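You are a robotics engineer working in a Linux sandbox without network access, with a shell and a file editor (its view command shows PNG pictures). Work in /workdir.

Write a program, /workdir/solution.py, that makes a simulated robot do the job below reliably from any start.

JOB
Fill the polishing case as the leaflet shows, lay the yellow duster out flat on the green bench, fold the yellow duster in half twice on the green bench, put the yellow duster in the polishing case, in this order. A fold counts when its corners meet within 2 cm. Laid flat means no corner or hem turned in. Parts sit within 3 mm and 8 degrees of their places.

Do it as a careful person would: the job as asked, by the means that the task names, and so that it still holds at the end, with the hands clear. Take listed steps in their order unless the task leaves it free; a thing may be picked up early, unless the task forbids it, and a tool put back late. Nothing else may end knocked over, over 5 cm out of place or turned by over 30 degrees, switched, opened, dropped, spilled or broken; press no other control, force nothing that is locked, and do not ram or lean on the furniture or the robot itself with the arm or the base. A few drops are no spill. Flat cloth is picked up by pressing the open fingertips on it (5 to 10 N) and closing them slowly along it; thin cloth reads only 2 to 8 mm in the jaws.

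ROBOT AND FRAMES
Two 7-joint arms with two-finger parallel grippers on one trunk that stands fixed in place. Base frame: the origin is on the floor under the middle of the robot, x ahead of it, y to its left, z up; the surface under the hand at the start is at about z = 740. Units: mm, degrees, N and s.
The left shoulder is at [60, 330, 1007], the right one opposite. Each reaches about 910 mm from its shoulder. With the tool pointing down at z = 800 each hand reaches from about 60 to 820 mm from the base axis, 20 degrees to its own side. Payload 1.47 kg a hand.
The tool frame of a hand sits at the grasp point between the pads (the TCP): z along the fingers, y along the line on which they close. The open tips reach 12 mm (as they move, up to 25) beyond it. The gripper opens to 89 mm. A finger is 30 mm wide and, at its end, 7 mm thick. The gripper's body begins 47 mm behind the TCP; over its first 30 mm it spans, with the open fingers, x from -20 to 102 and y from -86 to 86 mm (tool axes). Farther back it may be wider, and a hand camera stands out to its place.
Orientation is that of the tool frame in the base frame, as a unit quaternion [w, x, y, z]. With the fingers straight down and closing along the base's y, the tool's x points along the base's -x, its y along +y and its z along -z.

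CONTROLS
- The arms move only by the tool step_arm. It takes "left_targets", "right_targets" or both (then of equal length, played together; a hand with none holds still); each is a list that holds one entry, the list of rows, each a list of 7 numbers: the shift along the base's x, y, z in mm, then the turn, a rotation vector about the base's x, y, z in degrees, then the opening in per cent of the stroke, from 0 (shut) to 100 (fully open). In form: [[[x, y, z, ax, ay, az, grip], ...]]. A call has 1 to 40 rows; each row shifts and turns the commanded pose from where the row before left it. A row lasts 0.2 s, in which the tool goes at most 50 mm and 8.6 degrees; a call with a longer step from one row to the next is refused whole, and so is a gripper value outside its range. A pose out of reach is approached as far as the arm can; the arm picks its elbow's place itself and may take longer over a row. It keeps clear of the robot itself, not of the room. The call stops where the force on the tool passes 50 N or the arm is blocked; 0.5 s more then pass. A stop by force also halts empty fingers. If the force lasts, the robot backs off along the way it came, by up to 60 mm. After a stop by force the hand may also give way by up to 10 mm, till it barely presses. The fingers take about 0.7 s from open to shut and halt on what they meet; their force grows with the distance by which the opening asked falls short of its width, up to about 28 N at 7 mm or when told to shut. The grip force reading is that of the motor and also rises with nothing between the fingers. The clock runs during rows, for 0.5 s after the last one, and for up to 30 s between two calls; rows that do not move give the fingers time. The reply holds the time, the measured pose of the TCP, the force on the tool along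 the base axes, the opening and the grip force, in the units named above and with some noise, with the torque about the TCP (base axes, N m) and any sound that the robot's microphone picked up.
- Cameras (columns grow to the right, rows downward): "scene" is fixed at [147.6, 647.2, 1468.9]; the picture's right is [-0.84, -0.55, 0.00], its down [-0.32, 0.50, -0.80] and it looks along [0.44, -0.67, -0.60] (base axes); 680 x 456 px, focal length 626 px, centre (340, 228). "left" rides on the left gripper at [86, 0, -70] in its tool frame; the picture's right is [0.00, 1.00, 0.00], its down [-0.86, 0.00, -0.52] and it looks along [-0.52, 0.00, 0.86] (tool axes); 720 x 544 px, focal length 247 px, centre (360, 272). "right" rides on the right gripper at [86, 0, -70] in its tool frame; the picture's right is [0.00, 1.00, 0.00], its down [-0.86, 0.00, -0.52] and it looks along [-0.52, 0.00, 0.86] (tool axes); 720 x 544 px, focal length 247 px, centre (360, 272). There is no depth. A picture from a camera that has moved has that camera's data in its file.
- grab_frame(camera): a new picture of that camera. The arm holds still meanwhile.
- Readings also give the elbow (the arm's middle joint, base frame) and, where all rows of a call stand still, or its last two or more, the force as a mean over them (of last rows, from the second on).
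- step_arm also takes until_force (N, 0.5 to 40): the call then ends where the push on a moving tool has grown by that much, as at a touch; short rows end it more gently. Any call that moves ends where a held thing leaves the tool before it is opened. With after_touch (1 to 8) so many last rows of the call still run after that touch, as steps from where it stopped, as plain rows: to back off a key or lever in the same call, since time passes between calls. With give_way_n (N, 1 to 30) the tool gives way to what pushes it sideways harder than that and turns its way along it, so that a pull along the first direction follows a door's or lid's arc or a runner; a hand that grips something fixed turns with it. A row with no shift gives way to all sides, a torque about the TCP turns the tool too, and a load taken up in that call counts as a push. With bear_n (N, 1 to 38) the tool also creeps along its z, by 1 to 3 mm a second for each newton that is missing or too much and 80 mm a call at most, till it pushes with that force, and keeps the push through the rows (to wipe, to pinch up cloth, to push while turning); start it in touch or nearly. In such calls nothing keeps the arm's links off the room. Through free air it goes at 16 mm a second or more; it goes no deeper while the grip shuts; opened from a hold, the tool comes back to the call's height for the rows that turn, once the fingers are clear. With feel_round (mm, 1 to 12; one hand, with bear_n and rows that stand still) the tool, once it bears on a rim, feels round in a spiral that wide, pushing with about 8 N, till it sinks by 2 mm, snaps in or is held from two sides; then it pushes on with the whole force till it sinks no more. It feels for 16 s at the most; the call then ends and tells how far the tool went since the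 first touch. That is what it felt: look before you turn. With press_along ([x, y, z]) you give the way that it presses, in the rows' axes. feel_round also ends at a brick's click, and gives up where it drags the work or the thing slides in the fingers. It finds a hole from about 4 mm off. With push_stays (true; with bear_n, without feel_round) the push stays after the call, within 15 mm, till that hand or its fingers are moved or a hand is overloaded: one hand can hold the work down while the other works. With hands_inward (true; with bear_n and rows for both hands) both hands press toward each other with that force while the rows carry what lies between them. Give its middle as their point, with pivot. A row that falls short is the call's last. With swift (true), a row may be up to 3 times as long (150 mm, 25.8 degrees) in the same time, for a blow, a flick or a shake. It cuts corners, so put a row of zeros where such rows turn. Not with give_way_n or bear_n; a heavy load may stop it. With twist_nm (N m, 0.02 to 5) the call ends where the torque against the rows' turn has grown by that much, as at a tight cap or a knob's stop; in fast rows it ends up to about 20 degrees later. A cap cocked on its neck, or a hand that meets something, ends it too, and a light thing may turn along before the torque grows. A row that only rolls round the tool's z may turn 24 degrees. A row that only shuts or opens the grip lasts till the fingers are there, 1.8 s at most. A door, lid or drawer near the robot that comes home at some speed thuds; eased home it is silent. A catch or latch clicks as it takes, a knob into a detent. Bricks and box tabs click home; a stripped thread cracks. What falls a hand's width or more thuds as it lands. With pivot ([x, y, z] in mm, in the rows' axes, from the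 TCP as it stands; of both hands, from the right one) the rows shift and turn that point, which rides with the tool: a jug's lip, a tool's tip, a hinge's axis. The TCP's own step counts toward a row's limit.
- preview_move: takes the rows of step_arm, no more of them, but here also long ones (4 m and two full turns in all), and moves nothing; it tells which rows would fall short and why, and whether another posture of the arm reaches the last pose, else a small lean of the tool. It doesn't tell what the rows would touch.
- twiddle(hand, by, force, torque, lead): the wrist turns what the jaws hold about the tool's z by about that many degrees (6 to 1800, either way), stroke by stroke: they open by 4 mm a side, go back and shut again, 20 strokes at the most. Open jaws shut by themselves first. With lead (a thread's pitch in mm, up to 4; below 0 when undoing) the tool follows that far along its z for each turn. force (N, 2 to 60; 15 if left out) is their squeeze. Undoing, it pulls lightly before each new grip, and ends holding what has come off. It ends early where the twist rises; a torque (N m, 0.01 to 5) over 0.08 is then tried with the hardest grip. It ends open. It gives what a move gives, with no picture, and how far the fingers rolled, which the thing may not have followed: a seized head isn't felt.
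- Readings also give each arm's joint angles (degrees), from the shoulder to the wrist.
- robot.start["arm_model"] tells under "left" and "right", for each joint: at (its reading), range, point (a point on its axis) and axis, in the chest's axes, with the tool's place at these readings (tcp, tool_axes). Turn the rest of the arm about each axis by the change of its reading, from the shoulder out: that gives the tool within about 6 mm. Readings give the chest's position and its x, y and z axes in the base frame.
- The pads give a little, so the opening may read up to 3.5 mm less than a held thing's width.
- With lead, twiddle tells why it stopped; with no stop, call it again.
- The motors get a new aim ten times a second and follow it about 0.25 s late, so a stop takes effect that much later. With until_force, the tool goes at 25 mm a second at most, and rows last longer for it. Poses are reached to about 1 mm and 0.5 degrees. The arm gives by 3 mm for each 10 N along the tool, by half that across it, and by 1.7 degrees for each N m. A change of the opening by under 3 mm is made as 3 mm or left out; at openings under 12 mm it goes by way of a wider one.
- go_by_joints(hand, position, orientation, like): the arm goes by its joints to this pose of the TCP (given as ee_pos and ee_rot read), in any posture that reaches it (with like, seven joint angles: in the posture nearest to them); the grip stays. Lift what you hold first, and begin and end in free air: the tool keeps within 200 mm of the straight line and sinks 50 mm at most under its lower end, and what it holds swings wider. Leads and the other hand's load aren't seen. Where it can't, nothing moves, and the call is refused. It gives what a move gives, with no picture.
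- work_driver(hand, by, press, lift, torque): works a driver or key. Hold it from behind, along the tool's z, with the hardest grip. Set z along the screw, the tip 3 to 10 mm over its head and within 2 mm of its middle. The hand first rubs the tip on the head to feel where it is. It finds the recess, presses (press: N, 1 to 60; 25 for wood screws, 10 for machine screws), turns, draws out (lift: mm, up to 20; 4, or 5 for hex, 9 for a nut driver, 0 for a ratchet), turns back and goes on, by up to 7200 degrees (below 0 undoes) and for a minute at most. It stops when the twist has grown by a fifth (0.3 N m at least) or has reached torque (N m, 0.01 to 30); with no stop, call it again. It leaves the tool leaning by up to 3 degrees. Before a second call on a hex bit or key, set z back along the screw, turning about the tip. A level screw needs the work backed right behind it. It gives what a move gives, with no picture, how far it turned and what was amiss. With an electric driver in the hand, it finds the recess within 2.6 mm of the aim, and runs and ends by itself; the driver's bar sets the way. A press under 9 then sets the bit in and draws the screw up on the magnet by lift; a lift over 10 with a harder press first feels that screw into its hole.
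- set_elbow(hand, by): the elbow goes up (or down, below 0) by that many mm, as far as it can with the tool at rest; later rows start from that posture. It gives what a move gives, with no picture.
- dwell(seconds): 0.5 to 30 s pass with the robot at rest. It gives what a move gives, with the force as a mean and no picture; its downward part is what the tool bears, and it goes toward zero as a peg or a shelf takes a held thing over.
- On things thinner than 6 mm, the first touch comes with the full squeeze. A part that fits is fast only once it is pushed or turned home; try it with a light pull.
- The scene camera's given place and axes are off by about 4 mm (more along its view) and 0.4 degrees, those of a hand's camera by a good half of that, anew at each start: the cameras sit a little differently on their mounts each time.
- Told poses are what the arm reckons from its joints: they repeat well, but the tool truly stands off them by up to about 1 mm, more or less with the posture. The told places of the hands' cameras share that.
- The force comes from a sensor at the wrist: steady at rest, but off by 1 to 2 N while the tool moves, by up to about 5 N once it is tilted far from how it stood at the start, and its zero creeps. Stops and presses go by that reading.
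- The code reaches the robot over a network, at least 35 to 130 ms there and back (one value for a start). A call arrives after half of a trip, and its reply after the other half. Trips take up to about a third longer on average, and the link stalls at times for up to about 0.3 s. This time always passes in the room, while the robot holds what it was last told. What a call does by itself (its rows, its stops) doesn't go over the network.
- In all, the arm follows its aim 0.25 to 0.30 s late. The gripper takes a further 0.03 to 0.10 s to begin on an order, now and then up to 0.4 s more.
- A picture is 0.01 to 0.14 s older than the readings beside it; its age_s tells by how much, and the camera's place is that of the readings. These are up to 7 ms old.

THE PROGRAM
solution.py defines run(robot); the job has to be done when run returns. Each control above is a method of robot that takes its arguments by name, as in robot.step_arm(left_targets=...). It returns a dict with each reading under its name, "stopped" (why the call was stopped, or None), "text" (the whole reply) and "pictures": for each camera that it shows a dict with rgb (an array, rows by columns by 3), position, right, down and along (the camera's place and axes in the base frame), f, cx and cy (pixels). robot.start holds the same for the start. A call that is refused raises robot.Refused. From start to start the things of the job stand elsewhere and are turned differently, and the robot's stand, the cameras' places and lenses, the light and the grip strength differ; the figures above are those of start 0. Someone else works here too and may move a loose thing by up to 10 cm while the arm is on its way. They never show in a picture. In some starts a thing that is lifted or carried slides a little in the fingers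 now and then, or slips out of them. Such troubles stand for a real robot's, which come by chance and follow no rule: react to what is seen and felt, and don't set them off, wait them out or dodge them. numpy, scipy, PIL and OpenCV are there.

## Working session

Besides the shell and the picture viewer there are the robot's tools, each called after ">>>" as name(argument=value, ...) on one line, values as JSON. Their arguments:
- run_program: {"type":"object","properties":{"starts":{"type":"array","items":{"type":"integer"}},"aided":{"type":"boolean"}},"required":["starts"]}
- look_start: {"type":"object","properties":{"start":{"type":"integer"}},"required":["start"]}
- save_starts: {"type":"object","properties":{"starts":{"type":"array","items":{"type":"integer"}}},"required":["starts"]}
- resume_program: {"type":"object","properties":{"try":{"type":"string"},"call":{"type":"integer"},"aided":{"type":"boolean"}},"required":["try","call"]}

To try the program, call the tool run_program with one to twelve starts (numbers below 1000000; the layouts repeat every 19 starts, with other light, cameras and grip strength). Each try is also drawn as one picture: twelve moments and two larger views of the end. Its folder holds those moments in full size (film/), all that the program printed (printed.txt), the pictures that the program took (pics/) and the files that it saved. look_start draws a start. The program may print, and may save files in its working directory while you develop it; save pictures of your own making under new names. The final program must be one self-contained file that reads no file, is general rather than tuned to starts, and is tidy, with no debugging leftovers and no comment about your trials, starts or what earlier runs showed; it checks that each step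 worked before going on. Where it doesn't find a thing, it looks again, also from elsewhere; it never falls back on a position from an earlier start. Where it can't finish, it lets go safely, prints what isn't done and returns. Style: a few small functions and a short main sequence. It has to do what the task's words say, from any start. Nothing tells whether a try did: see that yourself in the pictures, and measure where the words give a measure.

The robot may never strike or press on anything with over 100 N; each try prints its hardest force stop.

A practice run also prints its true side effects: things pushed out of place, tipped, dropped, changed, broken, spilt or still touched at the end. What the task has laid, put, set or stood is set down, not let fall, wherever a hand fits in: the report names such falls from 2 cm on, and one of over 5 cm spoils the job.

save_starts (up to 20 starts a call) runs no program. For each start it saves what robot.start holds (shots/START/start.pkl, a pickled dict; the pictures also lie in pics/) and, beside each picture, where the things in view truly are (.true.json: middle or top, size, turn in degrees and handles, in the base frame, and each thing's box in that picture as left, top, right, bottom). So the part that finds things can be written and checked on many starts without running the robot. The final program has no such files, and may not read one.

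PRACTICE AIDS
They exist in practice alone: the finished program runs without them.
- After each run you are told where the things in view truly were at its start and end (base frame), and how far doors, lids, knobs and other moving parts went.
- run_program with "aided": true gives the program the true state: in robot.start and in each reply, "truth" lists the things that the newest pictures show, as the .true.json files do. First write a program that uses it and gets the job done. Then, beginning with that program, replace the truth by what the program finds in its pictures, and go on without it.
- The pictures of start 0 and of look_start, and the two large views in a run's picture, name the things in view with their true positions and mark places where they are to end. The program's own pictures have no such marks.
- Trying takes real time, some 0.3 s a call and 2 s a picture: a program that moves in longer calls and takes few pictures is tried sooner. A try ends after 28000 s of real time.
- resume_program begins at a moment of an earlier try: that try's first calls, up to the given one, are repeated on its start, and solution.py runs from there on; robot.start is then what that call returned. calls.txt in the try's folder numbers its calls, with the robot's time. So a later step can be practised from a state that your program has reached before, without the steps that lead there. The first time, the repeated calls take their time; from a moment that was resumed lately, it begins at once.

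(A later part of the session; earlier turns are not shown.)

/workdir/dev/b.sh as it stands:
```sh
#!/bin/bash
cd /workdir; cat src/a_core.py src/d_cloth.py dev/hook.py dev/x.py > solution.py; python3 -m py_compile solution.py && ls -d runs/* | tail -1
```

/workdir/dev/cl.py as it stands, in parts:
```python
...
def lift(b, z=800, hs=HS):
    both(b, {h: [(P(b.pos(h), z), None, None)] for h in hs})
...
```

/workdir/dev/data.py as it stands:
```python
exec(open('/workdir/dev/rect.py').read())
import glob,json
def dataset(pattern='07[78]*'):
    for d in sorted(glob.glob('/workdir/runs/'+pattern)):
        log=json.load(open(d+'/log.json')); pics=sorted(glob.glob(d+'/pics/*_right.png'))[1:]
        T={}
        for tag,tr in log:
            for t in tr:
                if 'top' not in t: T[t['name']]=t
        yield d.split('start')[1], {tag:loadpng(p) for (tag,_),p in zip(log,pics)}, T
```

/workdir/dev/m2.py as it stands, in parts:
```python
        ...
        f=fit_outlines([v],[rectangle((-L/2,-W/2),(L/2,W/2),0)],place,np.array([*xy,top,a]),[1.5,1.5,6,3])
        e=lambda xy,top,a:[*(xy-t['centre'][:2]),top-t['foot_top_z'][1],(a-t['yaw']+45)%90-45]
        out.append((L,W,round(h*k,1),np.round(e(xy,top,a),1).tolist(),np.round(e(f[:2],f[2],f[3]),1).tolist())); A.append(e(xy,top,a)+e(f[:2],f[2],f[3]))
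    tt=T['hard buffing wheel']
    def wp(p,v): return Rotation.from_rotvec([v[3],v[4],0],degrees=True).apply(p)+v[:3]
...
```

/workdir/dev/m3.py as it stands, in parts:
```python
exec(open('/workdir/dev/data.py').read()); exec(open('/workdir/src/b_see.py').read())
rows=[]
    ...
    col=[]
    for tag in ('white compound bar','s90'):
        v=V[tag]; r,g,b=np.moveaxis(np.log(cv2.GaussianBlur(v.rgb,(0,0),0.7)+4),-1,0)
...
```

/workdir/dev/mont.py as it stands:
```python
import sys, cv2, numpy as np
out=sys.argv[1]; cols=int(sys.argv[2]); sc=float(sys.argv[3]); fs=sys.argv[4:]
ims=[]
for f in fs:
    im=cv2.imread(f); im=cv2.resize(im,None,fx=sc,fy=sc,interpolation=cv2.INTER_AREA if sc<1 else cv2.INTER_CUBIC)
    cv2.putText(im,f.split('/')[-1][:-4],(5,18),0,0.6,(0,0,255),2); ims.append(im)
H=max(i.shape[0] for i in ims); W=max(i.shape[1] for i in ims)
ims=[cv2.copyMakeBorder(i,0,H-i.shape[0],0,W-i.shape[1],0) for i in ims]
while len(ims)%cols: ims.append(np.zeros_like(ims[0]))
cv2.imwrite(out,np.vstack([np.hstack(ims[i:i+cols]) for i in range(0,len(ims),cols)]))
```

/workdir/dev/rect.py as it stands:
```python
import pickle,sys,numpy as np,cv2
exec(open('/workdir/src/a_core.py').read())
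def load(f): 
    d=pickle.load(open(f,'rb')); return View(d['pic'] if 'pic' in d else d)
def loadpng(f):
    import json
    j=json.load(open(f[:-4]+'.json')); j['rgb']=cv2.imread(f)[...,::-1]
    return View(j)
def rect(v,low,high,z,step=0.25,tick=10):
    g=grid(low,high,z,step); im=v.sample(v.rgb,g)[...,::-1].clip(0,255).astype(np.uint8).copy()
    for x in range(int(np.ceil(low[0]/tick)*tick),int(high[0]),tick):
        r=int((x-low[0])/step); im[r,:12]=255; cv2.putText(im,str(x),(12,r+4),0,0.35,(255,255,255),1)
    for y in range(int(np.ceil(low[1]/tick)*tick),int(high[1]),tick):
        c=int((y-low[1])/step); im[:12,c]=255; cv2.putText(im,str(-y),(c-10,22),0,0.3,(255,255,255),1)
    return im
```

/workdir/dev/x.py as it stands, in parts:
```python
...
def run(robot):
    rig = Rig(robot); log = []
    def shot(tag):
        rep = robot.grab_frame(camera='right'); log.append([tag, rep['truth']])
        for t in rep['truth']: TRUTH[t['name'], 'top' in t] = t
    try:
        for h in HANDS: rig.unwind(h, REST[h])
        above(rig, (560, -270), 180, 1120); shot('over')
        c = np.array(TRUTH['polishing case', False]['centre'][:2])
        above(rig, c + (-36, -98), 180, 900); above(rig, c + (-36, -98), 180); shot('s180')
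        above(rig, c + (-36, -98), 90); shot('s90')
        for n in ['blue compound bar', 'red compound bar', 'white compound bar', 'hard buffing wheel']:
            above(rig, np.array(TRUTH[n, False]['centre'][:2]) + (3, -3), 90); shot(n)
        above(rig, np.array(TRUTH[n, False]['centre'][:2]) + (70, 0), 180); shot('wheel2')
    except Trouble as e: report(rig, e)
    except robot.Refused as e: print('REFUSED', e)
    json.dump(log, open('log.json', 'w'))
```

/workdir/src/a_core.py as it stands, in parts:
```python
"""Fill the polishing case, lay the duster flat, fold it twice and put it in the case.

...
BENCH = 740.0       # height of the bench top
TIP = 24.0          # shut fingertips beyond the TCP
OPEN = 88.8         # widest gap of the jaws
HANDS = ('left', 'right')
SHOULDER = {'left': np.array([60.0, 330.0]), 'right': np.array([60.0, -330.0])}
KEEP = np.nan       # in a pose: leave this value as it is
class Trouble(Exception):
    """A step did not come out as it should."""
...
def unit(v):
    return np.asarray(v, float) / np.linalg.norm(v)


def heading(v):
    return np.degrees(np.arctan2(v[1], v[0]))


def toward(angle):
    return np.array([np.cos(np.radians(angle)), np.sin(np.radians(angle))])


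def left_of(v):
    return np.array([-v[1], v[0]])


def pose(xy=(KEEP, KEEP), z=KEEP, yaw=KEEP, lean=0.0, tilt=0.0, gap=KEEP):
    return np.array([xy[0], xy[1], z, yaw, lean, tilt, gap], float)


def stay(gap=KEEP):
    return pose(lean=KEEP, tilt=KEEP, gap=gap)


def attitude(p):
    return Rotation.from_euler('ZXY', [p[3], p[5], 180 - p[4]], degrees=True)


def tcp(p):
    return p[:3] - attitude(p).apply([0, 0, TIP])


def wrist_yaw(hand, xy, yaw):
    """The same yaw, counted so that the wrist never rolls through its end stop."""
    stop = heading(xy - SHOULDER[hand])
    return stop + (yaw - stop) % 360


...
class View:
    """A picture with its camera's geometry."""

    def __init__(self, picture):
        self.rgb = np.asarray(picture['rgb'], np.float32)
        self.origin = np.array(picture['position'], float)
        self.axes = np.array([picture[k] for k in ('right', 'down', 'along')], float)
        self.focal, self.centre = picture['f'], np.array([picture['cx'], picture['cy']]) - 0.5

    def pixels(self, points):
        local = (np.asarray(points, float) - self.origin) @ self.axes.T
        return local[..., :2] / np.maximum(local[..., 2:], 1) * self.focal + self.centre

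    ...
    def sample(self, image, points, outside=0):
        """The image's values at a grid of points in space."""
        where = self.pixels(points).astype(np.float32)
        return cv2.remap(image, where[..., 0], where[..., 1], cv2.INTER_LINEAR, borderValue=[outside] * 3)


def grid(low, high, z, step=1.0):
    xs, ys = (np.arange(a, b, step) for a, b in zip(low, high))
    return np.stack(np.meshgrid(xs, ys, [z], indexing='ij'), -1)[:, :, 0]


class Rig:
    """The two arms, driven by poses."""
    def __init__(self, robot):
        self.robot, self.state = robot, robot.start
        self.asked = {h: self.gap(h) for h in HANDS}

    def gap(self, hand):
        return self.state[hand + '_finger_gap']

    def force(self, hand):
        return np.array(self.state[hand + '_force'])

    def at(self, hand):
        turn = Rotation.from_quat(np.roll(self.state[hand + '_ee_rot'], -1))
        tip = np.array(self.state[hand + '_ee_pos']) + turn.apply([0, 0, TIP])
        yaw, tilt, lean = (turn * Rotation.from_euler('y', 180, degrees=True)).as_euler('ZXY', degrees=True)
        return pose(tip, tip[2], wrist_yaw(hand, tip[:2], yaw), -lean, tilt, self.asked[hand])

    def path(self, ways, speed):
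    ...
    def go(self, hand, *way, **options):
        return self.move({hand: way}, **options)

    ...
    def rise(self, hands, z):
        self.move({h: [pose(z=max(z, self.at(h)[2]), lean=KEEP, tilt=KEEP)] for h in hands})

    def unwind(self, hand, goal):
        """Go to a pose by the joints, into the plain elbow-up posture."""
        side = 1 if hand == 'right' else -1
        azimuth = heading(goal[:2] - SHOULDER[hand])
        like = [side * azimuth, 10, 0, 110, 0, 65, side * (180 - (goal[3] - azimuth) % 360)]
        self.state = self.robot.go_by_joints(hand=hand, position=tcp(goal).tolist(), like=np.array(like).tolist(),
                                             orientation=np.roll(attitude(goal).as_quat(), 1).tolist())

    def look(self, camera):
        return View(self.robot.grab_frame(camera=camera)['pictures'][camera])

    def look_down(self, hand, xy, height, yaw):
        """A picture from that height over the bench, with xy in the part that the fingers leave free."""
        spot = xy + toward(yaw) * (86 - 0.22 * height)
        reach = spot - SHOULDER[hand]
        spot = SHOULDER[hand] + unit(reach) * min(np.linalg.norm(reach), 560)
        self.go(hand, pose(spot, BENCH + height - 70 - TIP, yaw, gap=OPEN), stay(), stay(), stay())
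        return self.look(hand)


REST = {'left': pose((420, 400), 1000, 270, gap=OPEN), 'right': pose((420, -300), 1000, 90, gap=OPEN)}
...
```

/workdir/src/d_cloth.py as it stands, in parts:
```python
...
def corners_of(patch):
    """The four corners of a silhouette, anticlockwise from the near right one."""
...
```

View /workdir/dev/a.png

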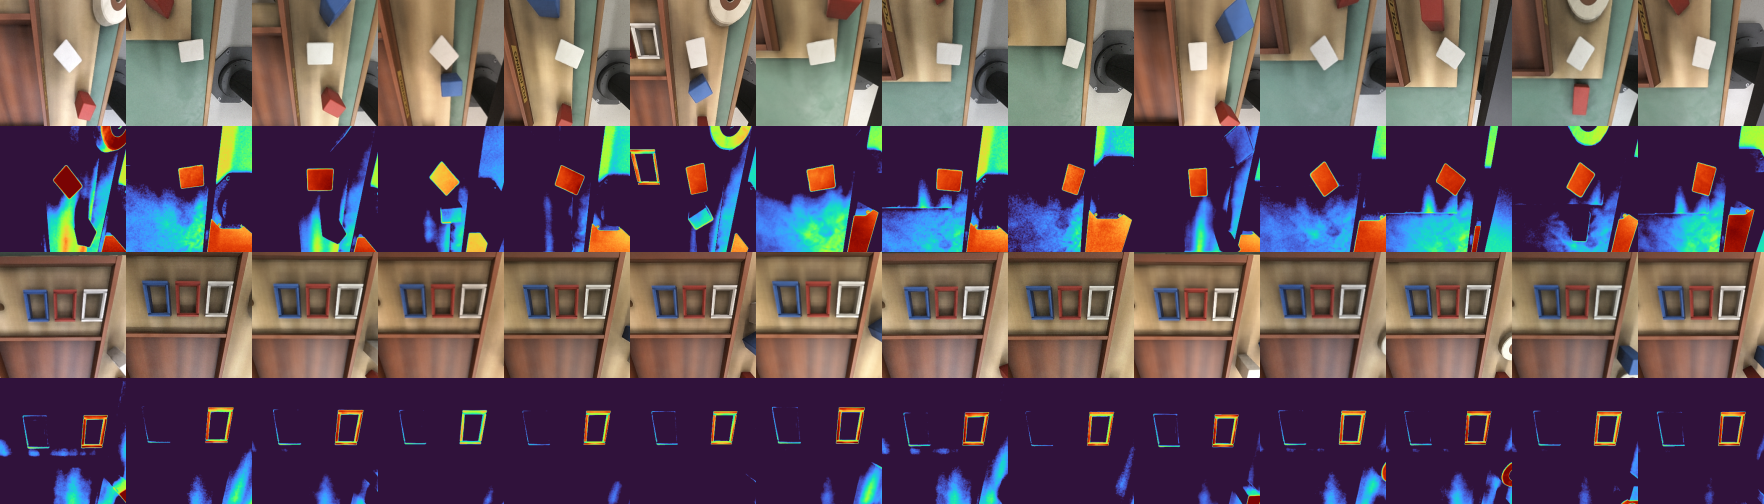

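```bash
cd /workdir; python3 - <<'E'
s=open('src/a_core.py').read()
s=s.replace('''def tcp(p):
    return p[:3] - attitude(p).apply([0, 0, TIP])
''','''def pose_of(point, turn, gap=KEEP):
    yaw, tilt, lean = (turn * Rotation.from_euler('y', 180, degrees=True)).as_euler('ZXY', degrees=True)
    return pose(point, point[2], yaw, -lean, tilt, gap)


def place(points, p):
    """Points given in a pose's own axes (z down, y along the closing line), in the base frame."""
    return p[:3] + attitude(p).apply(np.array(points, float))


def offset(p, shift=(0, 0, 0), spin=0.0, gap=KEEP):
    """The pose shifted along its own axes and spun round its own z."""
    return pose_of(place(shift, p), attitude(p) * Rotation.from_euler('z', spin, degrees=True), gap)


def carried(p, before, after):
    """Where p gets to when it is fixed to something that goes from one pose to another."""
    turn = attitude(after) * attitude(before).inv()
    return pose_of(after[:3] + turn.apply(p[:3] - before[:3]), turn * attitude(p))


def tcp(p):
    return place([0, 0, -TIP], p)
''')
s=s.replace('''    def __init__(self, picture):
        self.rgb = np.asarray(picture['rgb'], np.float32)
        self.origin = np.array(picture['position'], float)
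        self.axes = np.array([picture[k] for k in ('right', 'down', 'along')], float)
''','''    def __init__(self, picture, error=(0, 0, 0)):
        self.rgb = np.asarray(picture['rgb'], np.float32)
        self.axes = np.array([picture[k] for k in ('right', 'down', 'along')], float)
        self.origin = np.array(picture['position'], float) - error
''')
s=s.replace('''        self.asked = {h: self.gap(h) for h in HANDS}
''','''        self.asked = {h: self.gap(h) for h in HANDS}
        self.camera_error = {h: np.zeros(3) for h in HANDS}      # in the tool's axes
''')
s=s.replace('''        tip = np.array(self.state[hand + '_ee_pos']) + turn.apply([0, 0, TIP])
        yaw, tilt, lean = (turn * Rotation.from_euler('y', 180, degrees=True)).as_euler('ZXY', degrees=True)
        return pose(tip, tip[2], wrist_yaw(hand, tip[:2], yaw), -lean, tilt, self.asked[hand])
''','''        p = pose_of(self.state[hand + '_ee_pos'] + turn.apply([0, 0, TIP]), turn, self.asked[hand])
        p[3] = wrist_yaw(hand, p[:2], p[3])
        return p
''')
s=s.replace('''    def look(self, camera):
        return View(self.robot.grab_frame(camera=camera)['pictures'][camera])
''','''    def look(self, hand):
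        self.go(hand, stay(), stay(), stay())
        picture = self.robot.grab_frame(camera=hand)['pictures'][hand]
        return View(picture, attitude(self.at(hand)).apply(self.camera_error[hand]))

    def look_from(self, hand, xy, z, yaw):
        """A picture with the camera straight over xy and the fingertips at z."""
        self.rise([hand], z)
        self.go(hand, pose(xy + 86 * toward(yaw), KEEP, yaw), pose(z=z))
        return self.look(hand)

    def calibrate(self, hand, yaw, seen, seen_opposite, height_error=0.0):
        """Learn the camera's offset from one point's place as seen at this yaw and at the opposite one."""
        error = np.append((seen - seen_opposite) / 2, height_error)
        self.camera_error[hand] += attitude(pose(yaw=yaw)).inv().apply(error)
''')
s=s.replace('''BENCH + height - 70 - TIP, yaw, gap=OPEN), stay(), stay(), stay())''','''BENCH + height - 70 - TIP, yaw, gap=OPEN))''')
open('src/a_core.py','w').write(s)
E
cat > src/b_see.py <<'E'

# ---------------------------------------------------------------- seeing

def tint(view, name):
    """A picture that runs from 0 to 1 as the view takes on that colour."""
    r, g, b = np.moveaxis(np.log(cv2.GaussianBlur(view.rgb, (0, 0), 0.7) + 4), -1, 0)
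    score = {'red': (r - g - 0.45) / 0.3,
             'blue': (b - g - 0.05) / 0.3,
             'white': (b - 4.5 - 1.5 * np.maximum(r - b - 0.05, 0) - 2 * np.maximum(g - r, 0)) / 0.8,
             'brown': (r - g - 0.12) / 0.15,
             'green': (g - r) / 0.12}[name]
    return np.clip(score, 0, 1)


def box(x, y, size, middle=(0, 0)):
    """Distance outside a rectangle; below 0 within it."""
    return np.maximum(np.abs(x - middle[0]) - size[0] / 2, np.abs(y - middle[1]) - size[1] / 2)


def match(view, colour, shape, reach, low, high, z, yaws, step):
    """Where in a box on the level z a shape of that colour stands out most: (contrast, pose)."""
    points = grid(low, high, z, step)
    picture = view.sample(tint(view, colour), points)
    span = step * np.arange(-(reach // step), reach // step + 1)
    x, y = np.meshgrid(span, span, indexing='ij')
    found = []
    for yaw in yaws:
        c, s = toward(yaw)
        distance = shape(-c * x - s * y, c * y - s * x)
        body, border = distance < 0, (distance > 0) & (distance < 3 + 2 * step)
        contrast = cv2.filter2D(picture, -1, body / body.sum() - border / border.sum())
        best = np.unravel_index(contrast.argmax(), contrast.shape)
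        found.append((contrast[best], pose(points[best], z, yaw)))
    return max(found, key=lambda f: f[0])


def loop(*corners):
    """A closed outline as points 3 mm apart."""
    ends = zip(corners, corners[1:] + corners[:1])
    sides = [np.linspace(a, b, int(np.linalg.norm(np.subtract(b, a)) / 3), endpoint=False) for a, b in ends]
    return np.vstack(sides + [corners[:1]])


def rectangle(size, middle=(0, 0), z=0):
    return loop(*[(middle[0] + i * size[0] / 2, middle[1] + j * size[1] / 2, z)
                  for i, j in ((1, 1), (-1, 1), (-1, -1), (1, -1))])


def circle(radius):
    return np.insert(radius * toward(np.linspace(0, 360, 49)).T, 2, 0, axis=1)


def fit(views, outlines, start, spans):
    """The pose, within about spans of start, that lays the outlines on the edges in the views."""
    pieces = np.vstack([np.stack([o[:-1], o[1:]], 1) for o in outlines]).reshape(-1, 3)
    slopes = [np.gradient(cv2.GaussianBlur(np.sqrt(v.rgb), (0, 0), 1.0), axis=(1, 0)) for v in views]
    moves = np.eye(len(spans), 7)[np.nonzero(spans)] * np.pad(spans, (0, 7 - len(spans)))

    def misfit(amounts):
        points, total = place(pieces, start + amounts @ moves), 0.0
        for view, slope in zip(views, slopes):
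            ends = view.pixels(points).reshape(-1, 2, 2)
            run, middle = ends[:, 1] - ends[:, 0], ends.mean(1)[None].astype(np.float32)
            run /= np.linalg.norm(run, axis=1, keepdims=True) + 1e-9
            gx, gy = (cv2.remap(g, middle, None, cv2.INTER_LINEAR)[0] for g in slope)
            total -= np.sqrt(np.linalg.norm(gx * run[:, 1:] - gy * run[:, :1], axis=1) + 0.05).mean()
        return total

    trials = np.random.default_rng(0).triangular(-1, 0, 1, (2000, len(moves)))
    simplex = np.eye(len(moves) + 1, len(moves), -1) / 6
    fits = [optimize.minimize(misfit, t, method='Nelder-Mead', options=dict(initial_simplex=t + simplex, xatol=0.005))
            for t in sorted(trials, key=misfit)[:12]]
    return start + min(fits, key=lambda f: f.fun).x @ moves
E
cat > src/c_case.py <<'E'

# ---------------------------------------------------------------- the case and its parts

RIM, INLAY = 784.0, 766.0       # heights of the case's rim and of the inlay on which the parts stand
PLACES = {'blue': (4.6, 98.2), 'red': (-36.1, 98.2), 'white': (-76.7, 98.2), 'wheel': (64.0, 98.2)}
SOCKETS = [rectangle((32, 40), PLACES[name], -3) for name in ('blue', 'red', 'white')]
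WALLS = [rectangle((208, 300)), rectangle((196, 90), (0, 99)), rectangle((196, 192), (0, -48))]
UPRIGHT, WHEEL = (22, 30, 62), (54, 54, 20)
BAR_SIZES = [UPRIGHT, (62, 30, 22), (62, 22, 30)]
OVER = 872.0                    # fingertips at this height carry a part clear over the others


class Part:
    """A bar or the wheel; its pose is that of its top face's middle."""

    def __init__(self, name, size, where):
        self.name, self.size, self.pose = name, size, where

    def top(self):
        if self.name == 'wheel':
            return [circle(27), circle(13.5)]
        return [rectangle((self.size[0] + 0.4, self.size[1] + 0.4))]

    def seat(self, case):
        return pose(place((*PLACES[self.name], 0), case), INLAY + self.size[2], case[3])

    def seated(self, case, within=3):
        seat = self.seat(case)
        return self.size in (UPRIGHT, WHEEL) and np.linalg.norm(self.pose[:2] - seat[:2]) < within


def find_case(rig):
    """The case's pose, roughly, and the x of the bench's front edge."""
    def shape(x, y):
        return np.maximum(box(x, y, (208, 300)), -box(x, y, (196, 90), (0, 99)))

    for xy in (560, -270), (640, -350), (480, -100), (560, -500):
        view = rig.look_from('right', np.array(xy), 1120, 180)
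        contrast, case = match(view, 'brown', shape, 200, (200, -750), (850, 200), RIM, range(140, 221, 2), 3)
        lane = grid(case[:2] + (-400, 170), case[:2] + (-100, 380), BENCH)
        bare = np.median(view.sample(tint(view, 'green'), lane), axis=1) < 0.4
        if contrast > 0.5 and bare.any():
            return case, lane[bare][:, 0, 0].max()
    raise Trouble('the case is not to be seen')


def measure_case(view, case):
    return fit([view], WALLS + SOCKETS, case, (9, 9, 9, 2))


def calibrate_on_case(rig, case):
    spot = place((*PLACES['red'], 0), case)[:2]
    one, other = (measure_case(rig.look_from('right', spot, OVER, yaw), case) for yaw in (270, 90))
    rig.calibrate('right', 270, one[:2], other[:2], (one[2] + other[2]) / 2 - RIM)
    return (one + other) / 2 * (1, 1, 0, 1, 1, 1, 1) + (0, 0, RIM, 0, 0, 0, 0)


def sight(view, name, low, high, step):
    """The part as it shows within a box, or None."""
    found = []
    for size in [WHEEL] if name == 'wheel' else BAR_SIZES:
        for base in BENCH, BENCH + 12, INLAY:
            if name == 'wheel':
                colour, yaws, shape = 'white', [180], lambda x, y: np.abs(np.hypot(x, y) - 20) - 6.5
            else:
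                colour, yaws, shape = name, range(90, 270, 10), lambda x, y: box(x, y, size)
            contrast, where = match(view, colour, shape, 44, low, high, base + size[2], yaws, step)
            found.append((contrast, Part(name, size, where)))
    contrast, part = max(found, key=lambda f: f[0])
    return part if contrast > 0.3 else None
E
cat > dev/m4.py <<'E'
exec(open('/workdir/dev/data.py').read()); exec(open('/workdir/src/b_see.py').read()); exec(open('/workdir/src/c_case.py').read().replace("return part if contrast > 0.3 else None","part.c=contrast; return part"))
import time
class R:
    def look_from(s,*a): return V['over']
N={'blue':'blue compound bar','red':'red compound bar','white':'white compound bar','wheel':'hard buffing wheel'}
for s,V,T in dataset():
    t0=time.time(); c=np.array(T['polishing case']['centre'][:2])
    case,F=find_case(R()); out=[]
    for n in N:
        t=T[N[n]]
        p=sight(V['over'],n,(F-15,case[1]-400),(case[0]+125,case[1]+330),2)
        v=V[N[n]]; q=sight(v,n,v.origin[:2]-70,v.origin[:2]+70,1)
        out.append('%s %.2f %s %d | %.2f %s %d'%(n[0:3],p.c,(p.pose[:2]-t['centre'][:2]).round().astype(int),p.size[2],q.c,(q.pose[:3]-[*t['centre'][:2],t['foot_top_z'][1]]).round().astype(int),q.size[2]))
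    print(s,(case[:2]-c).round(),case[3],F-c[0],'; '.join(out),round(time.time()-t0,1))
E
python3 dev/m4.py
```

```text
19 [-4. -5.] 180.0 -231.0 blu 0.73 [-5 -5] 22 | 0.91 [-4  3  0] 62; red 0.72 [ 21 -13] 62 | 0.93 [ -5   3 -12] 62; whi 0.58 [ 3 -5] 62 | 0.86 [-4  3  0] 62; whe 0.48 [-1 -3] 20 | 0.72 [ -7   3 -20] 20 3.2
20 [-3.  2.] 180.0 -225.0 blu 0.80 [5 8] 22 | 0.92 [ 0 -2  0] 62; red 0.70 [9 2] 62 | 0.95 [ 0 -3  0] 62; whi 0.67 [12 -2] 62 | 0.92 [ 0 -3  0] 62; whe 0.80 [5 9] 20 | 0.78 [ 0 -2  0] 20 2.8
21 [ 2. -5.] 180.0 -224.0 blu 0.74 [-14  -9] 22 | 0.94 [-5 -1  0] 62; red 0.71 [-7 -2] 30 | 0.94 [-5  0  0] 62; whi 0.69 [ 6 -2] 62 | 0.99 [-5 -1  0] 62; whe 0.49 [124  30] 20 | 0.67 [-6 -1 -6] 20 2.8
22 [ 4. -4.] 180.0 -219.0 blu 0.71 [15 -5] 62 | 0.96 [-2 -1  0] 62; red 0.76 [-9  9] 22 | 0.98 [-1 -1  0] 62; whi 0.65 [12 -2] 62 | 0.75 [-2 -1  0] 62; whe 0.64 [10  1] 20 | 0.61 [-3  0  0] 20 2.9
23 [0. 2.] 180.0 -228.0 blu 0.76 [1 1] 62 | 0.98 [0 0 0] 62; red 0.66 [-12  12] 22 | 0.90 [0 0 0] 62; whi 0.87 [ 5 -2] 62 | 0.94 [-1  0  0] 62; whe 0.75 [3 3] 20 | 0.71 [-1  0  0] 20 3.2
24 [ 4. -6.] 180.0 -221.0 blu 0.70 [-12   0] 22 | 0.91 [ -2  -1 -12] 62; red 0.73 [ 4 -5] 22 | 0.95 [ -2  -1 -12] 62; whi 0.81 [12 -5] 62 | 0.90 [-1 -1  0] 62; whe 0.77 [ 4 -3] 20 | 0.77 [-2 -1  0] 20 3.9
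25 [ 4. -1.] 180.0 -227.0 blu 0.70 [-18  -1] 22 | 0.90 [ 0 -3  0] 62; red 0.66 [ 36 -19] 62 | 0.97 [ 0 -3  0] 62; whi 0.58 [ -73 -553] 22 | 0.90 [ 0 -3  0] 62; whe 0.53 [7 1] 20 | 0.57 [ 0 -5 -9] 20 4.0
26 [-3.  0.] 180.0 -227.0 blu 0.74 [-13  -9] 22 | 0.91 [-3  0  0] 62; red 0.76 [14  0] 62 | 0.91 [ -2   1 -12] 62; whi 0.72 [ 5 -5] 62 | 0.96 [-3  1  0] 62; whe 0.78 [0 0] 20 | 0.75 [-3  1  0] 20 4.1
27 [-1. -2.] 180.0 -227.0 blu 0.80 [12 14] 22 | 0.91 [ 0 -1  0] 22; red 0.59 [-11   4] 22 | 0.94 [ 1 -1  0] 62; whi 0.62 [-38 155] 22 | 0.92 [ 0 -1  0] 62; whe 0.56 [-7 -2] 20 | 0.67 [-2  0 -6] 20 2.8
28 [-3.  1.] 180.0 -226.0 blu 0.69 [6 2] 62 | 0.90 [  1   3 -12] 62; red 0.75 [-10   5] 30 | 0.89 [  1   4 -12] 62; whi 0.88 [-5  1] 62 | 0.90 [2 3 0] 62; whe 0.73 [-2  3] 20 | 0.73 [1 3 0] 20 3.7
32 [0. 1.] 180.0 -227.0 blu 0.75 [ 0 -2] 22 | 0.95 [1 0 0] 30; red 0.66 [17 -9] 62 | 0.92 [  0  -1 -12] 62; whi 0.69 [-82  65] 22 | 0.89 [ 0 -1  0] 62; whe 0.80 [5 2] 20 | 0.85 [-1  0  0] 20 2.8
35 [3. 1.] 180.0 -221.0 blu 0.77 [1 1] 22 | 0.91 [ 3 -1  0] 62; red 0.81 [-12   4] 22 | 0.96 [  2   0 -12] 62; whi 0.70 [16 -3] 62 | 0.91 [2 0 0] 62; whe 0.78 [13  2] 20 | 0.82 [ 2 -1  0] 20 2.9
36 [ 1. -4.] 180.0 -224.0 blu 0.69 [10 -3] 62 | 0.94 [-1  0  0] 62; red 0.63 [ 19 -22] 22 | 0.94 [-2 -1  0] 22; whi 0.61 [10 -8] 62 | 0.93 [-2  0  0] 62; whe 0.75 [ 8 -5] 20 | 0.78 [-3  0  0] 20 3.5
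37 [4. 0.] 180.0 -224.0 blu 0.71 [-15   9] 22 | 0.96 [2 1 0] 62; red 0.74 [-1  4] 30 | 0.90 [2 1 0] 62; whi 0.50 [ -22 -126] 62 | 0.91 [1 0 0] 62; whe 0.46 [-5  2] 20 | 0.77 [ 0  0 -7] 20 3.2
```

```bash
cd /workdir; python3 - <<'E'
s=open('src/b_see.py').read()
i=s.index('def match'); j=s.index('def loop')
s=s[:i]+'''def ring(inner, outer):
    return lambda x, y: np.abs(np.hypot(x, y) - (inner + outer) / 2) - (outer - inner) / 2


def match(view, marks, reach, points, yaws):
    """Where on a level grid the marks, a shape for each colour, stand out most: (contrast, pose)."""
    step = points[1, 0, 0] - points[0, 0, 0]
    pictures = {colour: view.sample(tint(view, colour), points) for colour in marks}
    span = step * np.arange(-(reach // step), reach // step + 1)
    x, y = np.meshgrid(span, span, indexing='ij')
    found = []
    for yaw in yaws:
        (c, s), contrast = toward(yaw), 1.0
        for colour, shape in marks.items():
            distance = shape(-c * x - s * y, c * y - s * x)
            body, border = distance < 0, (distance > 0) & (distance < 3 + 2 * step)
            contrast = np.minimum(contrast, cv2.filter2D(pictures[colour], -1, body / body.sum() - border / border.sum()))
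        best = np.unravel_index(contrast.argmax(), contrast.shape)
        found.append((contrast[best], pose(points[best], points[best][2], yaw)))
    return max(found, key=lambda f: f[0])


'''+s[j:]
open('src/b_see.py','w').write(s)
E
cat > src/c_case.py <<'E'

# ---------------------------------------------------------------- the case and its parts

RIM, INLAY = 784.0, 766.0       # heights of the case's rim and of the inlay on which the parts stand
PLACES = {'blue': (4.6, 98.2), 'red': (-36.1, 98.2), 'white': (-76.7, 98.2), 'wheel': (64.0, 98.2)}
CASE = [rectangle((208, 300)), rectangle((196, 90), (0, 99)), rectangle((196, 192), (0, -48)),
        *[rectangle((32, 40), PLACES[name], -3) for name in ('blue', 'red', 'white')]]
UPRIGHT, WHEEL = (22, 30, 62), (54, 54, 20)
BAR_SIZES = [UPRIGHT, (62, 30, 22), (62, 22, 30)]
OVER = 874.0                    # fingertips at this height carry a part clear over the others


class Case:
    """The case's pose (x away from the robot, y to the right) and the bench's front edge before it."""

    def __init__(self, rig):
        def wood(x, y):
            return np.maximum(box(x, y, (208, 300)), -box(x, y, (196, 90), (0, 99)))

        for xy in (560, -270), (640, -350), (480, -100), (560, -500):
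            view = rig.look_from('right', xy, 1120, 180)
            contrast, self.pose = match(view, {'brown': wood}, 200, grid((200, -750), (850, 200), RIM, 3), range(140, 221, 2))
            lane = grid(self.pose[:2] + (-400, 170), self.pose[:2] + (-100, 380), BENCH)
            beyond = np.median(view.sample(tint(view, 'green'), lane), axis=1) < 0.4
            note('case', contrast, self.pose)
            if contrast > 0.4 and beyond.any():
                self.front = lane[beyond][:, 0, 0].max()
                return
        raise Trouble('the case is not to be seen')

    def at(self, x, y):
        return place((x, y, 0), self.pose)[:2]

    def measure(self, rig, name, yaw=90):
        """Take the case's pose anew from over a part's place. Returns the picture."""
        view = rig.look_from('right', self.at(*PLACES[name]), OVER, yaw)
        self.pose = fit([view], CASE, self.pose, (9, 9, 9, 2))
        note('measure', self.pose)
        return view


def calibrate_on(rig, case):
    case.measure(rig, 'red', 270)
    first = case.pose
    case.measure(rig, 'red', 90)
    rig.calibrate('right', 270, first[:2], case.pose[:2], (first[2] + case.pose[2]) / 2 - RIM)
    case.pose = pose((first[:2] + case.pose[:2]) / 2, RIM, case.pose[3])


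class Part:
    """A bar or the wheel; its pose is that of its top face's middle."""

    def __init__(self, name, size, where):
        self.name, self.size, self.pose = name, size, where

    def top(self):
        if self.name == 'wheel':
            return [circle(27), circle(13.5)]
        return [rectangle(np.add(self.size[:2], 0.4))]

    def edges(self):
        """The edges that a hand's camera sees of the part in its fingers."""
        x, y, z = self.size[0] / 2, self.size[1] / 2, self.size[2]
        return self.top() + ([] if self.name == 'wheel' else [loop((x, y, 0), (x, y, z), (x, -y, z), (x, -y, 0))])

    def seat(self, case):
        return pose(case.at(*PLACES[self.name]), INLAY + self.size[2], case.pose[3])

    def seated(self, case):
        off = self.pose - self.seat(case)
        return self.size in (UPRIGHT, WHEEL) and np.linalg.norm(off[:2]) < 3.5 and abs(off[2]) < 7


def sight(view, name, low, high, step):
    """The likeliest place of a part within a box: (contrast, part)."""
    found = []
    for size, base in itertools.product([WHEEL] if name == 'wheel' else BAR_SIZES, (BENCH, BENCH + 12, INLAY)):
        if name == 'wheel':
            marks, yaws = {'white': ring(13.5, 27), 'brown': ring(6.5, 13.5)}, [180]
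        else:
            marks, yaws = {name: lambda x, y: box(x, y, size)}, range(90, 270, 10)
        contrast, where = match(view, marks, 44, grid(low, high, base + size[2], step), yaws)
        found.append((contrast, Part(name, size, where)))
    return max(found, key=lambda f: f[0])


def inspect(rig, name, xy):
    """Measure a part from straight above; None if it is not near xy."""
    for _ in range(3):
        view = rig.look_from('right', xy, OVER, 90)
        contrast, part = sight(view, name, xy - 60, xy + 60, 1)
        off, xy = np.linalg.norm(part.pose[:2] - xy), part.pose[:2]
        note('inspect', name, contrast, off, part.size)
        if contrast < 0.25:
            break
        if off < 9 and name == 'wheel':
            views = [view, rig.look_from('right', xy - (0, 80), OVER, 90)]
            part.pose = fit(views, part.top(), part.pose, (5, 5, 16, 0, 28, 28))
            return part
        if off < 9 and contrast > 0.55:
            part.pose = fit([view], part.top(), part.pose, (3, 3, 16, 8))
            return part
    return None


def survey(rig, case, names):
    """Look over the bench, from one place after another, until all these parts are found."""
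    parts, y = {}, case.pose[1]
    for camera in (20, -230), (20, 20), (230, -200), (230, 60), (20, -420), (20, 220):
        view = rig.look_from('right', (case.front + camera[0], y + camera[1]), 1040, 90)
        low, high = (case.front + 8, y + camera[1] - 110), (case.pose[0] + 125, y + camera[1] + 230)
        for name in [n for n in names if n not in parts]:
            contrast, part = sight(view, name, low, high, 2)
            note('survey', name, contrast, part.pose)
            part = contrast > 0.3 and inspect(rig, name, part.pose[:2])
            if part:
                parts[name] = part
        if len(parts) == len(names):
            return parts
    raise Trouble(f'not to be seen: {", ".join(n for n in names if n not in parts)}')


def best_grip(part, others, case):
    """The grip with most room round the fingers: (room in mm, spin about the part's z, the hand's pose)."""
    around = np.vstack([place(np.vstack(CASE), case.pose)] + [place(p.top()[0], p.pose) for p in others if p is not part])
    spins = {WHEEL: range(0, 360, 15), UPRIGHT: (0, 180, 90, 270)}.get(part.size, (0, 180))
    grips = []
    for spin in spins:
        hold = offset(part.pose, (0, 0, min(26, 0.6 * part.size[2])), spin, part.size[1 if spin % 180 == 0 else 0] + 12)
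        x, y, z = attitude(hold).inv().apply(around - hold[:3]).T
        room = np.max([np.abs(x) - 15, np.abs(y) - hold[6] / 2 - 7 + 0.35 * z, z], axis=0).min()
        roll = abs((hold[3] - heading(hold[:2] - SHOULDER['right'])) % 360 - 180)
        if roll < 155:
            grips.append((min(room, 8) - roll / 100 - (7 if hold[6] < part.size[1] + 12 and part.size == UPRIGHT else 0), spin, hold))
    return max(grips, key=lambda g: g[0])


def holds(rig, width):
    return abs(rig.gap('right') - width + 1) < 5


def take(rig, hold):
    """Come in along the fingers, grip and lift. Returns the hand's pose at the grip."""
    near = offset(hold, (0, 0, -32), gap=hold[6])
    rig.go('right', pose(near, OVER, near[3], gap=hold[6]), near)
    if rig.go('right', hold, until_force=8):
        raise Trouble('the fingers met something')
    rig.go('right', stay(0), stay(), stay())
    gripped = rig.at('right')
    rig.rise(['right'], OVER)
    note('took', rig.gap('right'))
    if not holds(rig, hold[6] - 12):
        raise Trouble('the part is not in the fingers')
    return gripped


def release(rig):
    rig.go('right', stay(rig.gap('right') + 12), stay())
    rig.rise(['right'], OVER)


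def insert(rig, case, part, gripped):
    """Bring the held part over its place and push it home."""
    view = case.measure(rig, part.name)
    hand = rig.at('right')
    expected = carried(part.pose, gripped, hand)
    held = fit([view], part.edges(), expected, (5, 5, 10, 0, 10, 0))
    note('held', held - expected, truth(part.name) - expected[:3])
    home = carried(hand, expected, part.seat(case))
    entry = 46 if part.name == 'wheel' else 26
    rig.go('right', pose(home, OVER, *home[3:]), home + (0, 0, entry, 0, 0, 0, 0), stay(), stay())
    rig.go('right', home - (0, 0, 6, 0, 0, 0, 0), until_force=10)
    note('down', rig.at('right') - home, rig.force('right'))
    if rig.at('right')[2] > home[2] + 5:
        rig.go('right', stay(), stay(), bear_n=12, feel_round=4)
        note('felt', rig.at('right') - home, rig.force('right'), rig.state['text'])
    if rig.at('right')[2] > home[2] + 5:
        raise Trouble('the part does not go in')
    release(rig)
E
cat > dev/hook.py <<'E'

import os, re
TRUTH = {}
NAMES = {'blue': 'blue compound bar', 'red': 'red compound bar', 'white': 'white compound bar', 'wheel': 'hard buffing wheel'}
def fmt(a):
    if isinstance(a, np.ndarray): return str([round(float(v), 1) for v in a.ravel() if not np.isnan(v)])
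    if isinstance(a, (float, np.floating)): return '%.2f' % a
    return str(a)
def note(*a): print(*map(fmt, a))
class Spy:
    def __init__(s, r): s.r = r
    def __getattr__(s, k): return getattr(s.r, k)
    def grab_frame(s, **kw):
        rep = s.r.grab_frame(**kw)
        for t in rep.get('truth', []): TRUTH[t['name'], 'top' in t] = t
        return rep
def truth(name):
    t = TRUTH.get((NAMES[name], False))
    return np.full(3, np.nan) if t is None else np.array([*t['centre'][:2], t['foot_top_z'][1]])
def TC(): return np.array(TRUTH['yellow duster', False]['own_corners'], float)
def tc(tag, patch=None):
    if ('yellow duster', False) not in TRUTH: return
    c = TC(); sp = max(np.linalg.norm(a - b) for a in c for b in c)
    if tag == 'flat': s = 'seen-true %s area %.2f' % ((corners_of(patch) - c[:, :2]).round().astype(int).tolist(), len(patch) / 9e4)
    elif tag.startswith('fold1'):
        e = unit((c[2] + c[3] - c[0] - c[1])[:2]); f = lambda v: (round(v[:2] @ e), round(v[:2] @ left_of(e)))
        s = 'bottom-top near %s far %s len %.0f' % (f(c[1] - c[0]), f(c[2] - c[3]), np.linalg.norm(c[3] - c[0]))
    else: s = 'spread %.0f T1,T2,B2 - B1 %s' % (sp, (c[[0, 3, 2]] - c[1]).round().astype(int).tolist())
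    print(tag, s)
RUN, START = map(int, re.search(r'(\d+)_start(\d+)', os.getcwd()).groups())
def report(rig, e):
    print('TROUBLE', e, [rig.at(h).round().tolist() for h in HANDS], [l for l in rig.state['text'].split('\n') if 'reach' in l or 'stop' in l.lower()])
E
cat > dev/x.py <<'E'
def run(robot):
    rig = Rig(Spy(robot))
    try:
        for h in HANDS: rig.unwind(h, REST[h])
        case = Case(rig); calibrate_on(rig, case); note('error', rig.camera_error['right'])
        parts = survey(rig, case, list(PLACES))
        for name in PLACES:
            part = parts[name] = inspect(rig, name, parts[name].pose[:2])
            note(name, part.pose, part.pose[:3] - truth(name))
            room, spin, hold = best_grip(part, parts.values(), case); note('grip', room, spin, hold)
            part.pose = offset(part.pose, spin=spin)
            insert(rig, case, part, take(rig, hold))
            part = parts[name] = inspect(rig, name, part.seat(case)[:2])
            note('seated', part.seated(case), part.pose - part.seat(case), truth(name))
    except Trouble as e: report(rig, e)
E
sed -i 's#src/a_core.py src/d_cloth.py#src/a_core.py src/b_see.py src/c_case.py src/d_cloth.py#' dev/b.sh; dev/b.sh
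```

```text
runs/078_start37
```

>>> run_program(starts=[19], aided=true)

```text
start 19: the program ran to its end; ended at 130 s after 90 calls; force stops 0; side effects: none; picture: runs/079_start19/film.png
truly, at the start (base frame, mm): white compound bar middle [391.0, -273.0, 783.0], turned 133.0 degrees; red compound bar middle [359.0, -195.0, 783.0], turned 77.0 degrees; blue compound bar middle [365.0, -415.0, 783.0], turned 171.0 degrees; hard buffing wheel middle [329.0, -339.0, 758.0], turned -69.0 degrees; yellow duster middle [709.0, 323.0, 753.0], its own corners [[586.0, 264.0, 741.0], [803.0, 238.0, 741.0], [821.0, 393.0, 741.0], [621.0, 420.0, 741.0]], 40% lying open; green bench top [695.0, -192.0, 740.0], turned -90.0 degrees; polishing case top [534.0, -217.0, 758.0], turned -90.0 degrees; polishing case middle [534.0, -265.0, 779.0], turned -90.0 degrees; polishing board middle [492.0, -265.0, 746.0], turned -90.0 degrees
truly, at the end (base frame, mm): white compound bar middle [391.0, -273.0, 783.0], turned 133.0 degrees; red compound bar middle [355.0, -201.0, 783.0], turned 76.0 degrees; blue compound bar middle [538.0, -363.0, 805.0], turned -90.0 degrees; hard buffing wheel middle [329.0, -339.0, 758.0], turned -69.0 degrees; yellow duster middle [709.0, 323.0, 753.0], its own corners [[586.0, 264.0, 741.0], [803.0, 238.0, 741.0], [821.0, 393.0, 741.0], [621.0, 420.0, 741.0]], 40% lying open; green bench top [695.0, -192.0, 740.0], turned -90.0 degrees; polishing case top [534.0, -217.0, 758.0], turned -90.0 degrees; polishing board middle [492.0, -265.0, 746.0], turned -90.0 degrees; polishing case middle [534.0, -265.0, 779.0], turned -90.0 degrees; red tape gun middle [694.0, 579.0, 769.0], turned 10.0 degrees
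case 0.74 [530.0, -270.0, 784.0, 180.0, 0.0, 0.0]
measure [535.8, -267.9, 781.6, 180.3, 0.0, 0.0]
measure [529.1, -261.3, 781.4, 180.2, 0.0, 0.0]
error [-3.3, 3.3, 2.5]
survey blue 0.77 [359.0, -424.6, 828.0, 170.0, 0.0, 0.0]
inspect blue 0.92 10.30 (22, 30, 62)
inspect blue 0.93 0.00 (22, 30, 62)
survey red 0.40 [475.0, -372.6, 828.0, 90.0, 0.0, 0.0]
inspect red 0.33 25.81 (22, 30, 62)
inspect red 0.33 13.04 (22, 30, 62)
inspect red 0.30 1.00 (22, 30, 62)
survey white 0.65 [657.0, -384.6, 802.0, 100.0, 0.0, 0.0]
inspect white 0.69 58.94 (62, 30, 22)
inspect white 0.62 1.00 (22, 30, 62)
survey wheel 0.45 [323.0, -336.6, 760.0, 180.0, 0.0, 0.0]
inspect wheel 0.75 3.61 (54, 54, 20)
survey red 0.73 [357.0, -196.6, 802.0, 160.0, 0.0, 0.0]
inspect red 0.92 1.41 (22, 30, 62)
inspect blue 0.92 0.00 (22, 30, 62)
blue [364.3, -415.4, 807.5, 81.3, 0.0, 0.0] [-0.7, -0.4, -6.5]
grip 7.17 0 [364.3, -415.4, 781.5, 81.3, 0.0, 0.0, 42.0]
took 30.00
measure [532.2, -264.8, 784.2, 180.3, 0.0, 0.0]
held [-1.2, 6.8, 1.6, 0.0, -2.7, 0.0] [0.9, 0.5, 7.3]
down [1.4, 0.1, 1.6, 359.8, -0.1, -0.1] [-0.5, 0.1, 1.4]
inspect blue 0.85 0.00 (22, 30, 62)
seated True [0.1, -0.5, 7.0, 0.3, 0.0, 0.0] [538.0, -363.0, 836.0]
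inspect red 0.92 0.00 (22, 30, 62)
red [357.9, -195.5, 808.8, 166.6, 0.0, 0.0] [-1.1, -0.5, -5.2]
grip 7.62 0 [357.9, -195.5, 782.8, 166.6, 0.0, 0.0, 42.0]
took 0.00
TROUBLE the part is not in the fingers [[420.0, 400.0, 1000.0, 270.0, 0.0, -0.0, 89.0], [358.0, -195.0, 875.0, 166.0, -0.0, -0.0, 0.0]] ['stopped in row 3 (right hand): the held thing left the tool; the commanded pose is now the measured one']
```

```bash
cd /workdir; d=runs/079_start19; grep -n "grab_frame" $d/calls.txt | tail -8 | cut -c1-100; tail -8 $d/calls.txt | cut -c1-260; ls $d/pics/*.png | tail -4; python3 dev/mont.py dev/a.png 2 1 $(ls $d/pics/*.png | tail -3 | head -2)
```

```text
50:50 70.8 s grab_frame
54:54 74.5 s grab_frame
58:58 79.8 s grab_frame
62:62 84.5 s grab_frame
66:66 89.5 s grab_frame
74:74 100.5 s grab_frame
82:82 116.0 s grab_frame
86:86 121.2 s grab_frame
83 117.6 s step_arm
84 119.9 s step_arm
85 121.1 s step_arm
86 121.2 s grab_frame
87 125.3 s step_arm
88 127.2 s step_arm
89 128.6 s step_arm
90 129.9 s step_arm
runs/079_start19/pics/080_right.png
runs/079_start19/pics/090_right.png
runs/079_start19/pics/100_right.png
runs/079_start19/pics/105_right.png
```

View /workdir/dev/a.png

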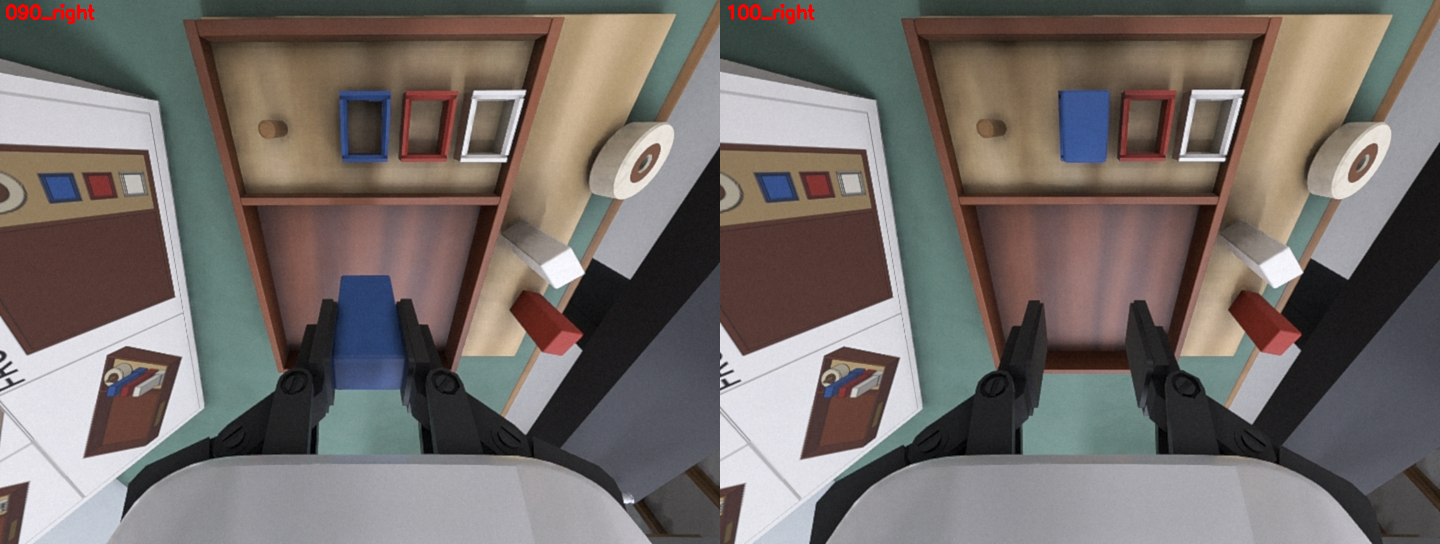

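```bash
cd /workdir; python3 - <<'E'
s=open('src/b_see.py').read()
s=s.replace("np.maximum(r - b - 0.05, 0)","np.maximum(r - b - 0.1, 0)")
s=s.replace('''that lays the outlines on the edges in the views."""''','''that lays the outlines on the views' edges: (their strength, pose)."""''')
s=s.replace("    return start + min(fits, key=lambda f: f.fun).x @ moves","    best = min(fits, key=lambda f: f.fun)\n    return -best.fun / len(views), start + best.x @ moves")
open('src/b_see.py','w').write(s)
s=open('src/c_case.py').read()
s=s.replace("784.0, 766.0","784.0, 774.0").replace("OVER = 874.0","OVER = 880.0").replace("np.add(self.size[:2], 0.4)","np.subtract(self.size[:2], 0.4)")
s=s.replace("self.pose = fit([view], CASE, self.pose, (9, 9, 9, 2))\n        note('measure', self.pose)","strength, self.pose = fit([view], CASE, self.pose, (9, 9, 9, 2))\n        note('measure', strength, self.pose)")
s=s.replace("part.pose = fit(","_, part.pose = fit(").replace("contrast > 0.55","contrast > 0.6")
s=s.replace("(case.pose[0] + 125, y + camera[1] + 230)","(min(case.pose[0] + 98, case.front + camera[0] + 150), y + camera[1] + 230)")
i=s.index('def release')
s=s[:i]+'''def release(rig):
    rig.go('right', stay(rig.gap('right') + 12), stay())
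    rig.rise(['right'], OVER)


def set_down(rig, spot, lean=0.0):
    """Lower what the hand holds till it touches the bench, and let go."""
    rig.rise(['right'], OVER)
    rig.go('right', pose(spot, OVER, 180, lean), pose(z=BENCH + 70, lean=lean), stay(), stay())
    rig.go('right', pose(z=BENCH + 3, lean=lean), until_force=4)
    note('set down', rig.at('right'))
    release(rig)


def stand_up(rig, spot, width):
    """Take the bar that lies at this spot slantwise by its near end, and swing it upright."""
    take(rig, pose(spot - (12, 0), BENCH + 14, 180, -50, gap=width + 12))
    set_down(rig, spot, 40)


def insert(rig, case, part, gripped):
    """Bring the held part over its place and push it home."""
    view = case.measure(rig, part.name)
    hand = rig.at('right')
    expected = carried(part.pose, gripped, hand)
    strength, held = fit([view], part.edges(), expected, (0, 5, 10, 0, 10, 0))
    t = TRUTH.get((NAMES[part.name], False))
    note('held', strength, held - expected, t and (np.array(t['centre']) - place((0, 0, part.size[2] / 2), expected), t['tilt']))
    home = carried(hand, expected, part.seat(case))
    entry = 40 if part.name == 'wheel' else 22
    rig.go('right', pose(home, OVER, *home[3:]), home + (0, 0, entry, 0, 0, 0, 0), stay(), stay())
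    rig.go('right', home - (0, 0, 8, 0, 0, 0, 0), until_force=10)
    note('down', rig.at('right') - home, rig.force('right'))
    if rig.at('right')[2] > home[2] + 6:
        rig.go('right', stay(), stay(), bear_n=12, feel_round=4)
        note('felt', rig.at('right') - home, rig.force('right'), rig.state['text'].split('\\n')[0])
    if rig.at('right')[2] > home[2] + 6:
        raise Trouble('the part does not go in')
    release(rig)


def fit_part(rig, case, parts, name):
    """Bring one part to its place; after each go, look where it is."""
    clearing = np.array([case.front + 130, case.pose[1] - 290])
    for _ in range(8):
        part = parts[name] = inspect(rig, name, parts[name].pose[:2]) or survey(rig, case, [name])[name]
        note(name, part.size, part.pose, part.pose[:3] - truth(name))
        if part.seated(case):
            return
        room, spin, hold = best_grip(part, parts.values(), case)
        note('grip', room, spin, hold)
        part.pose = offset(part.pose, spin=spin)
        try:
            gripped = take(rig, hold)
            if name == 'wheel' or part.size == UPRIGHT and spin % 180 == 0:
                insert(rig, case, part, gripped)
                part.pose = part.seat(case)
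            else:
                part.pose[:2] = clearing
                set_down(rig, clearing)
                if part.size != UPRIGHT:
                    stand_up(rig, clearing, part.size[1])
        except Trouble as e:
            report(rig, e)
            if rig.asked['right'] == 0 and rig.gap('right') > 10:
                part.pose[:2] = clearing
                set_down(rig, clearing)
    raise Trouble(f'the {name} part is not in its place')


def fill_case(rig, case):
    parts = survey(rig, case, PLACES)
    for name in PLACES:
        fit_part(rig, case, parts, name)
'''
open('src/c_case.py','w').write(s)
s=open('src/a_core.py').read()
s=s.replace("pose(xy + 86 * toward(yaw), KEEP, yaw), pose(z=z))","pose(xy + 86 * toward(yaw), KEEP, yaw), pose(z=z))")
open('src/a_core.py','w').write(s)
s=open('dev/hook.py').read()
s=s.replace("    if isinstance(a, (float","    if isinstance(a, tuple): return ' '.join(map(fmt, a))\n    if isinstance(a, (float")
s=s.replace("def note(*a): print(*map(fmt, a))","QUIET = ()\ndef note(*a):\n    line = ' '.join(map(fmt, a))\n    open('notes.txt', 'a').write(line + '\\n')\n    if a[0] in LOUD: print(line)\nLOUD = ('held', 'down', 'felt', 'set down')")
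s=s.replace("    print('TROUBLE', e,","    note('TROUBLE', e); print('TROUBLE', e,")
open('dev/hook.py','w').write(s)
E
cat > dev/x.py <<'E'
def run(robot):
    rig = Rig(Spy(robot))
    try:
        for h in HANDS: rig.unwind(h, REST[h])
        case = Case(rig); calibrate_on(rig, case); note('error', rig.camera_error['right'])
        fill_case(rig, case); print('FILLED')
    except Trouble as e: report(rig, e)
E
dev/b.sh
```

```text
runs/079_start19
```

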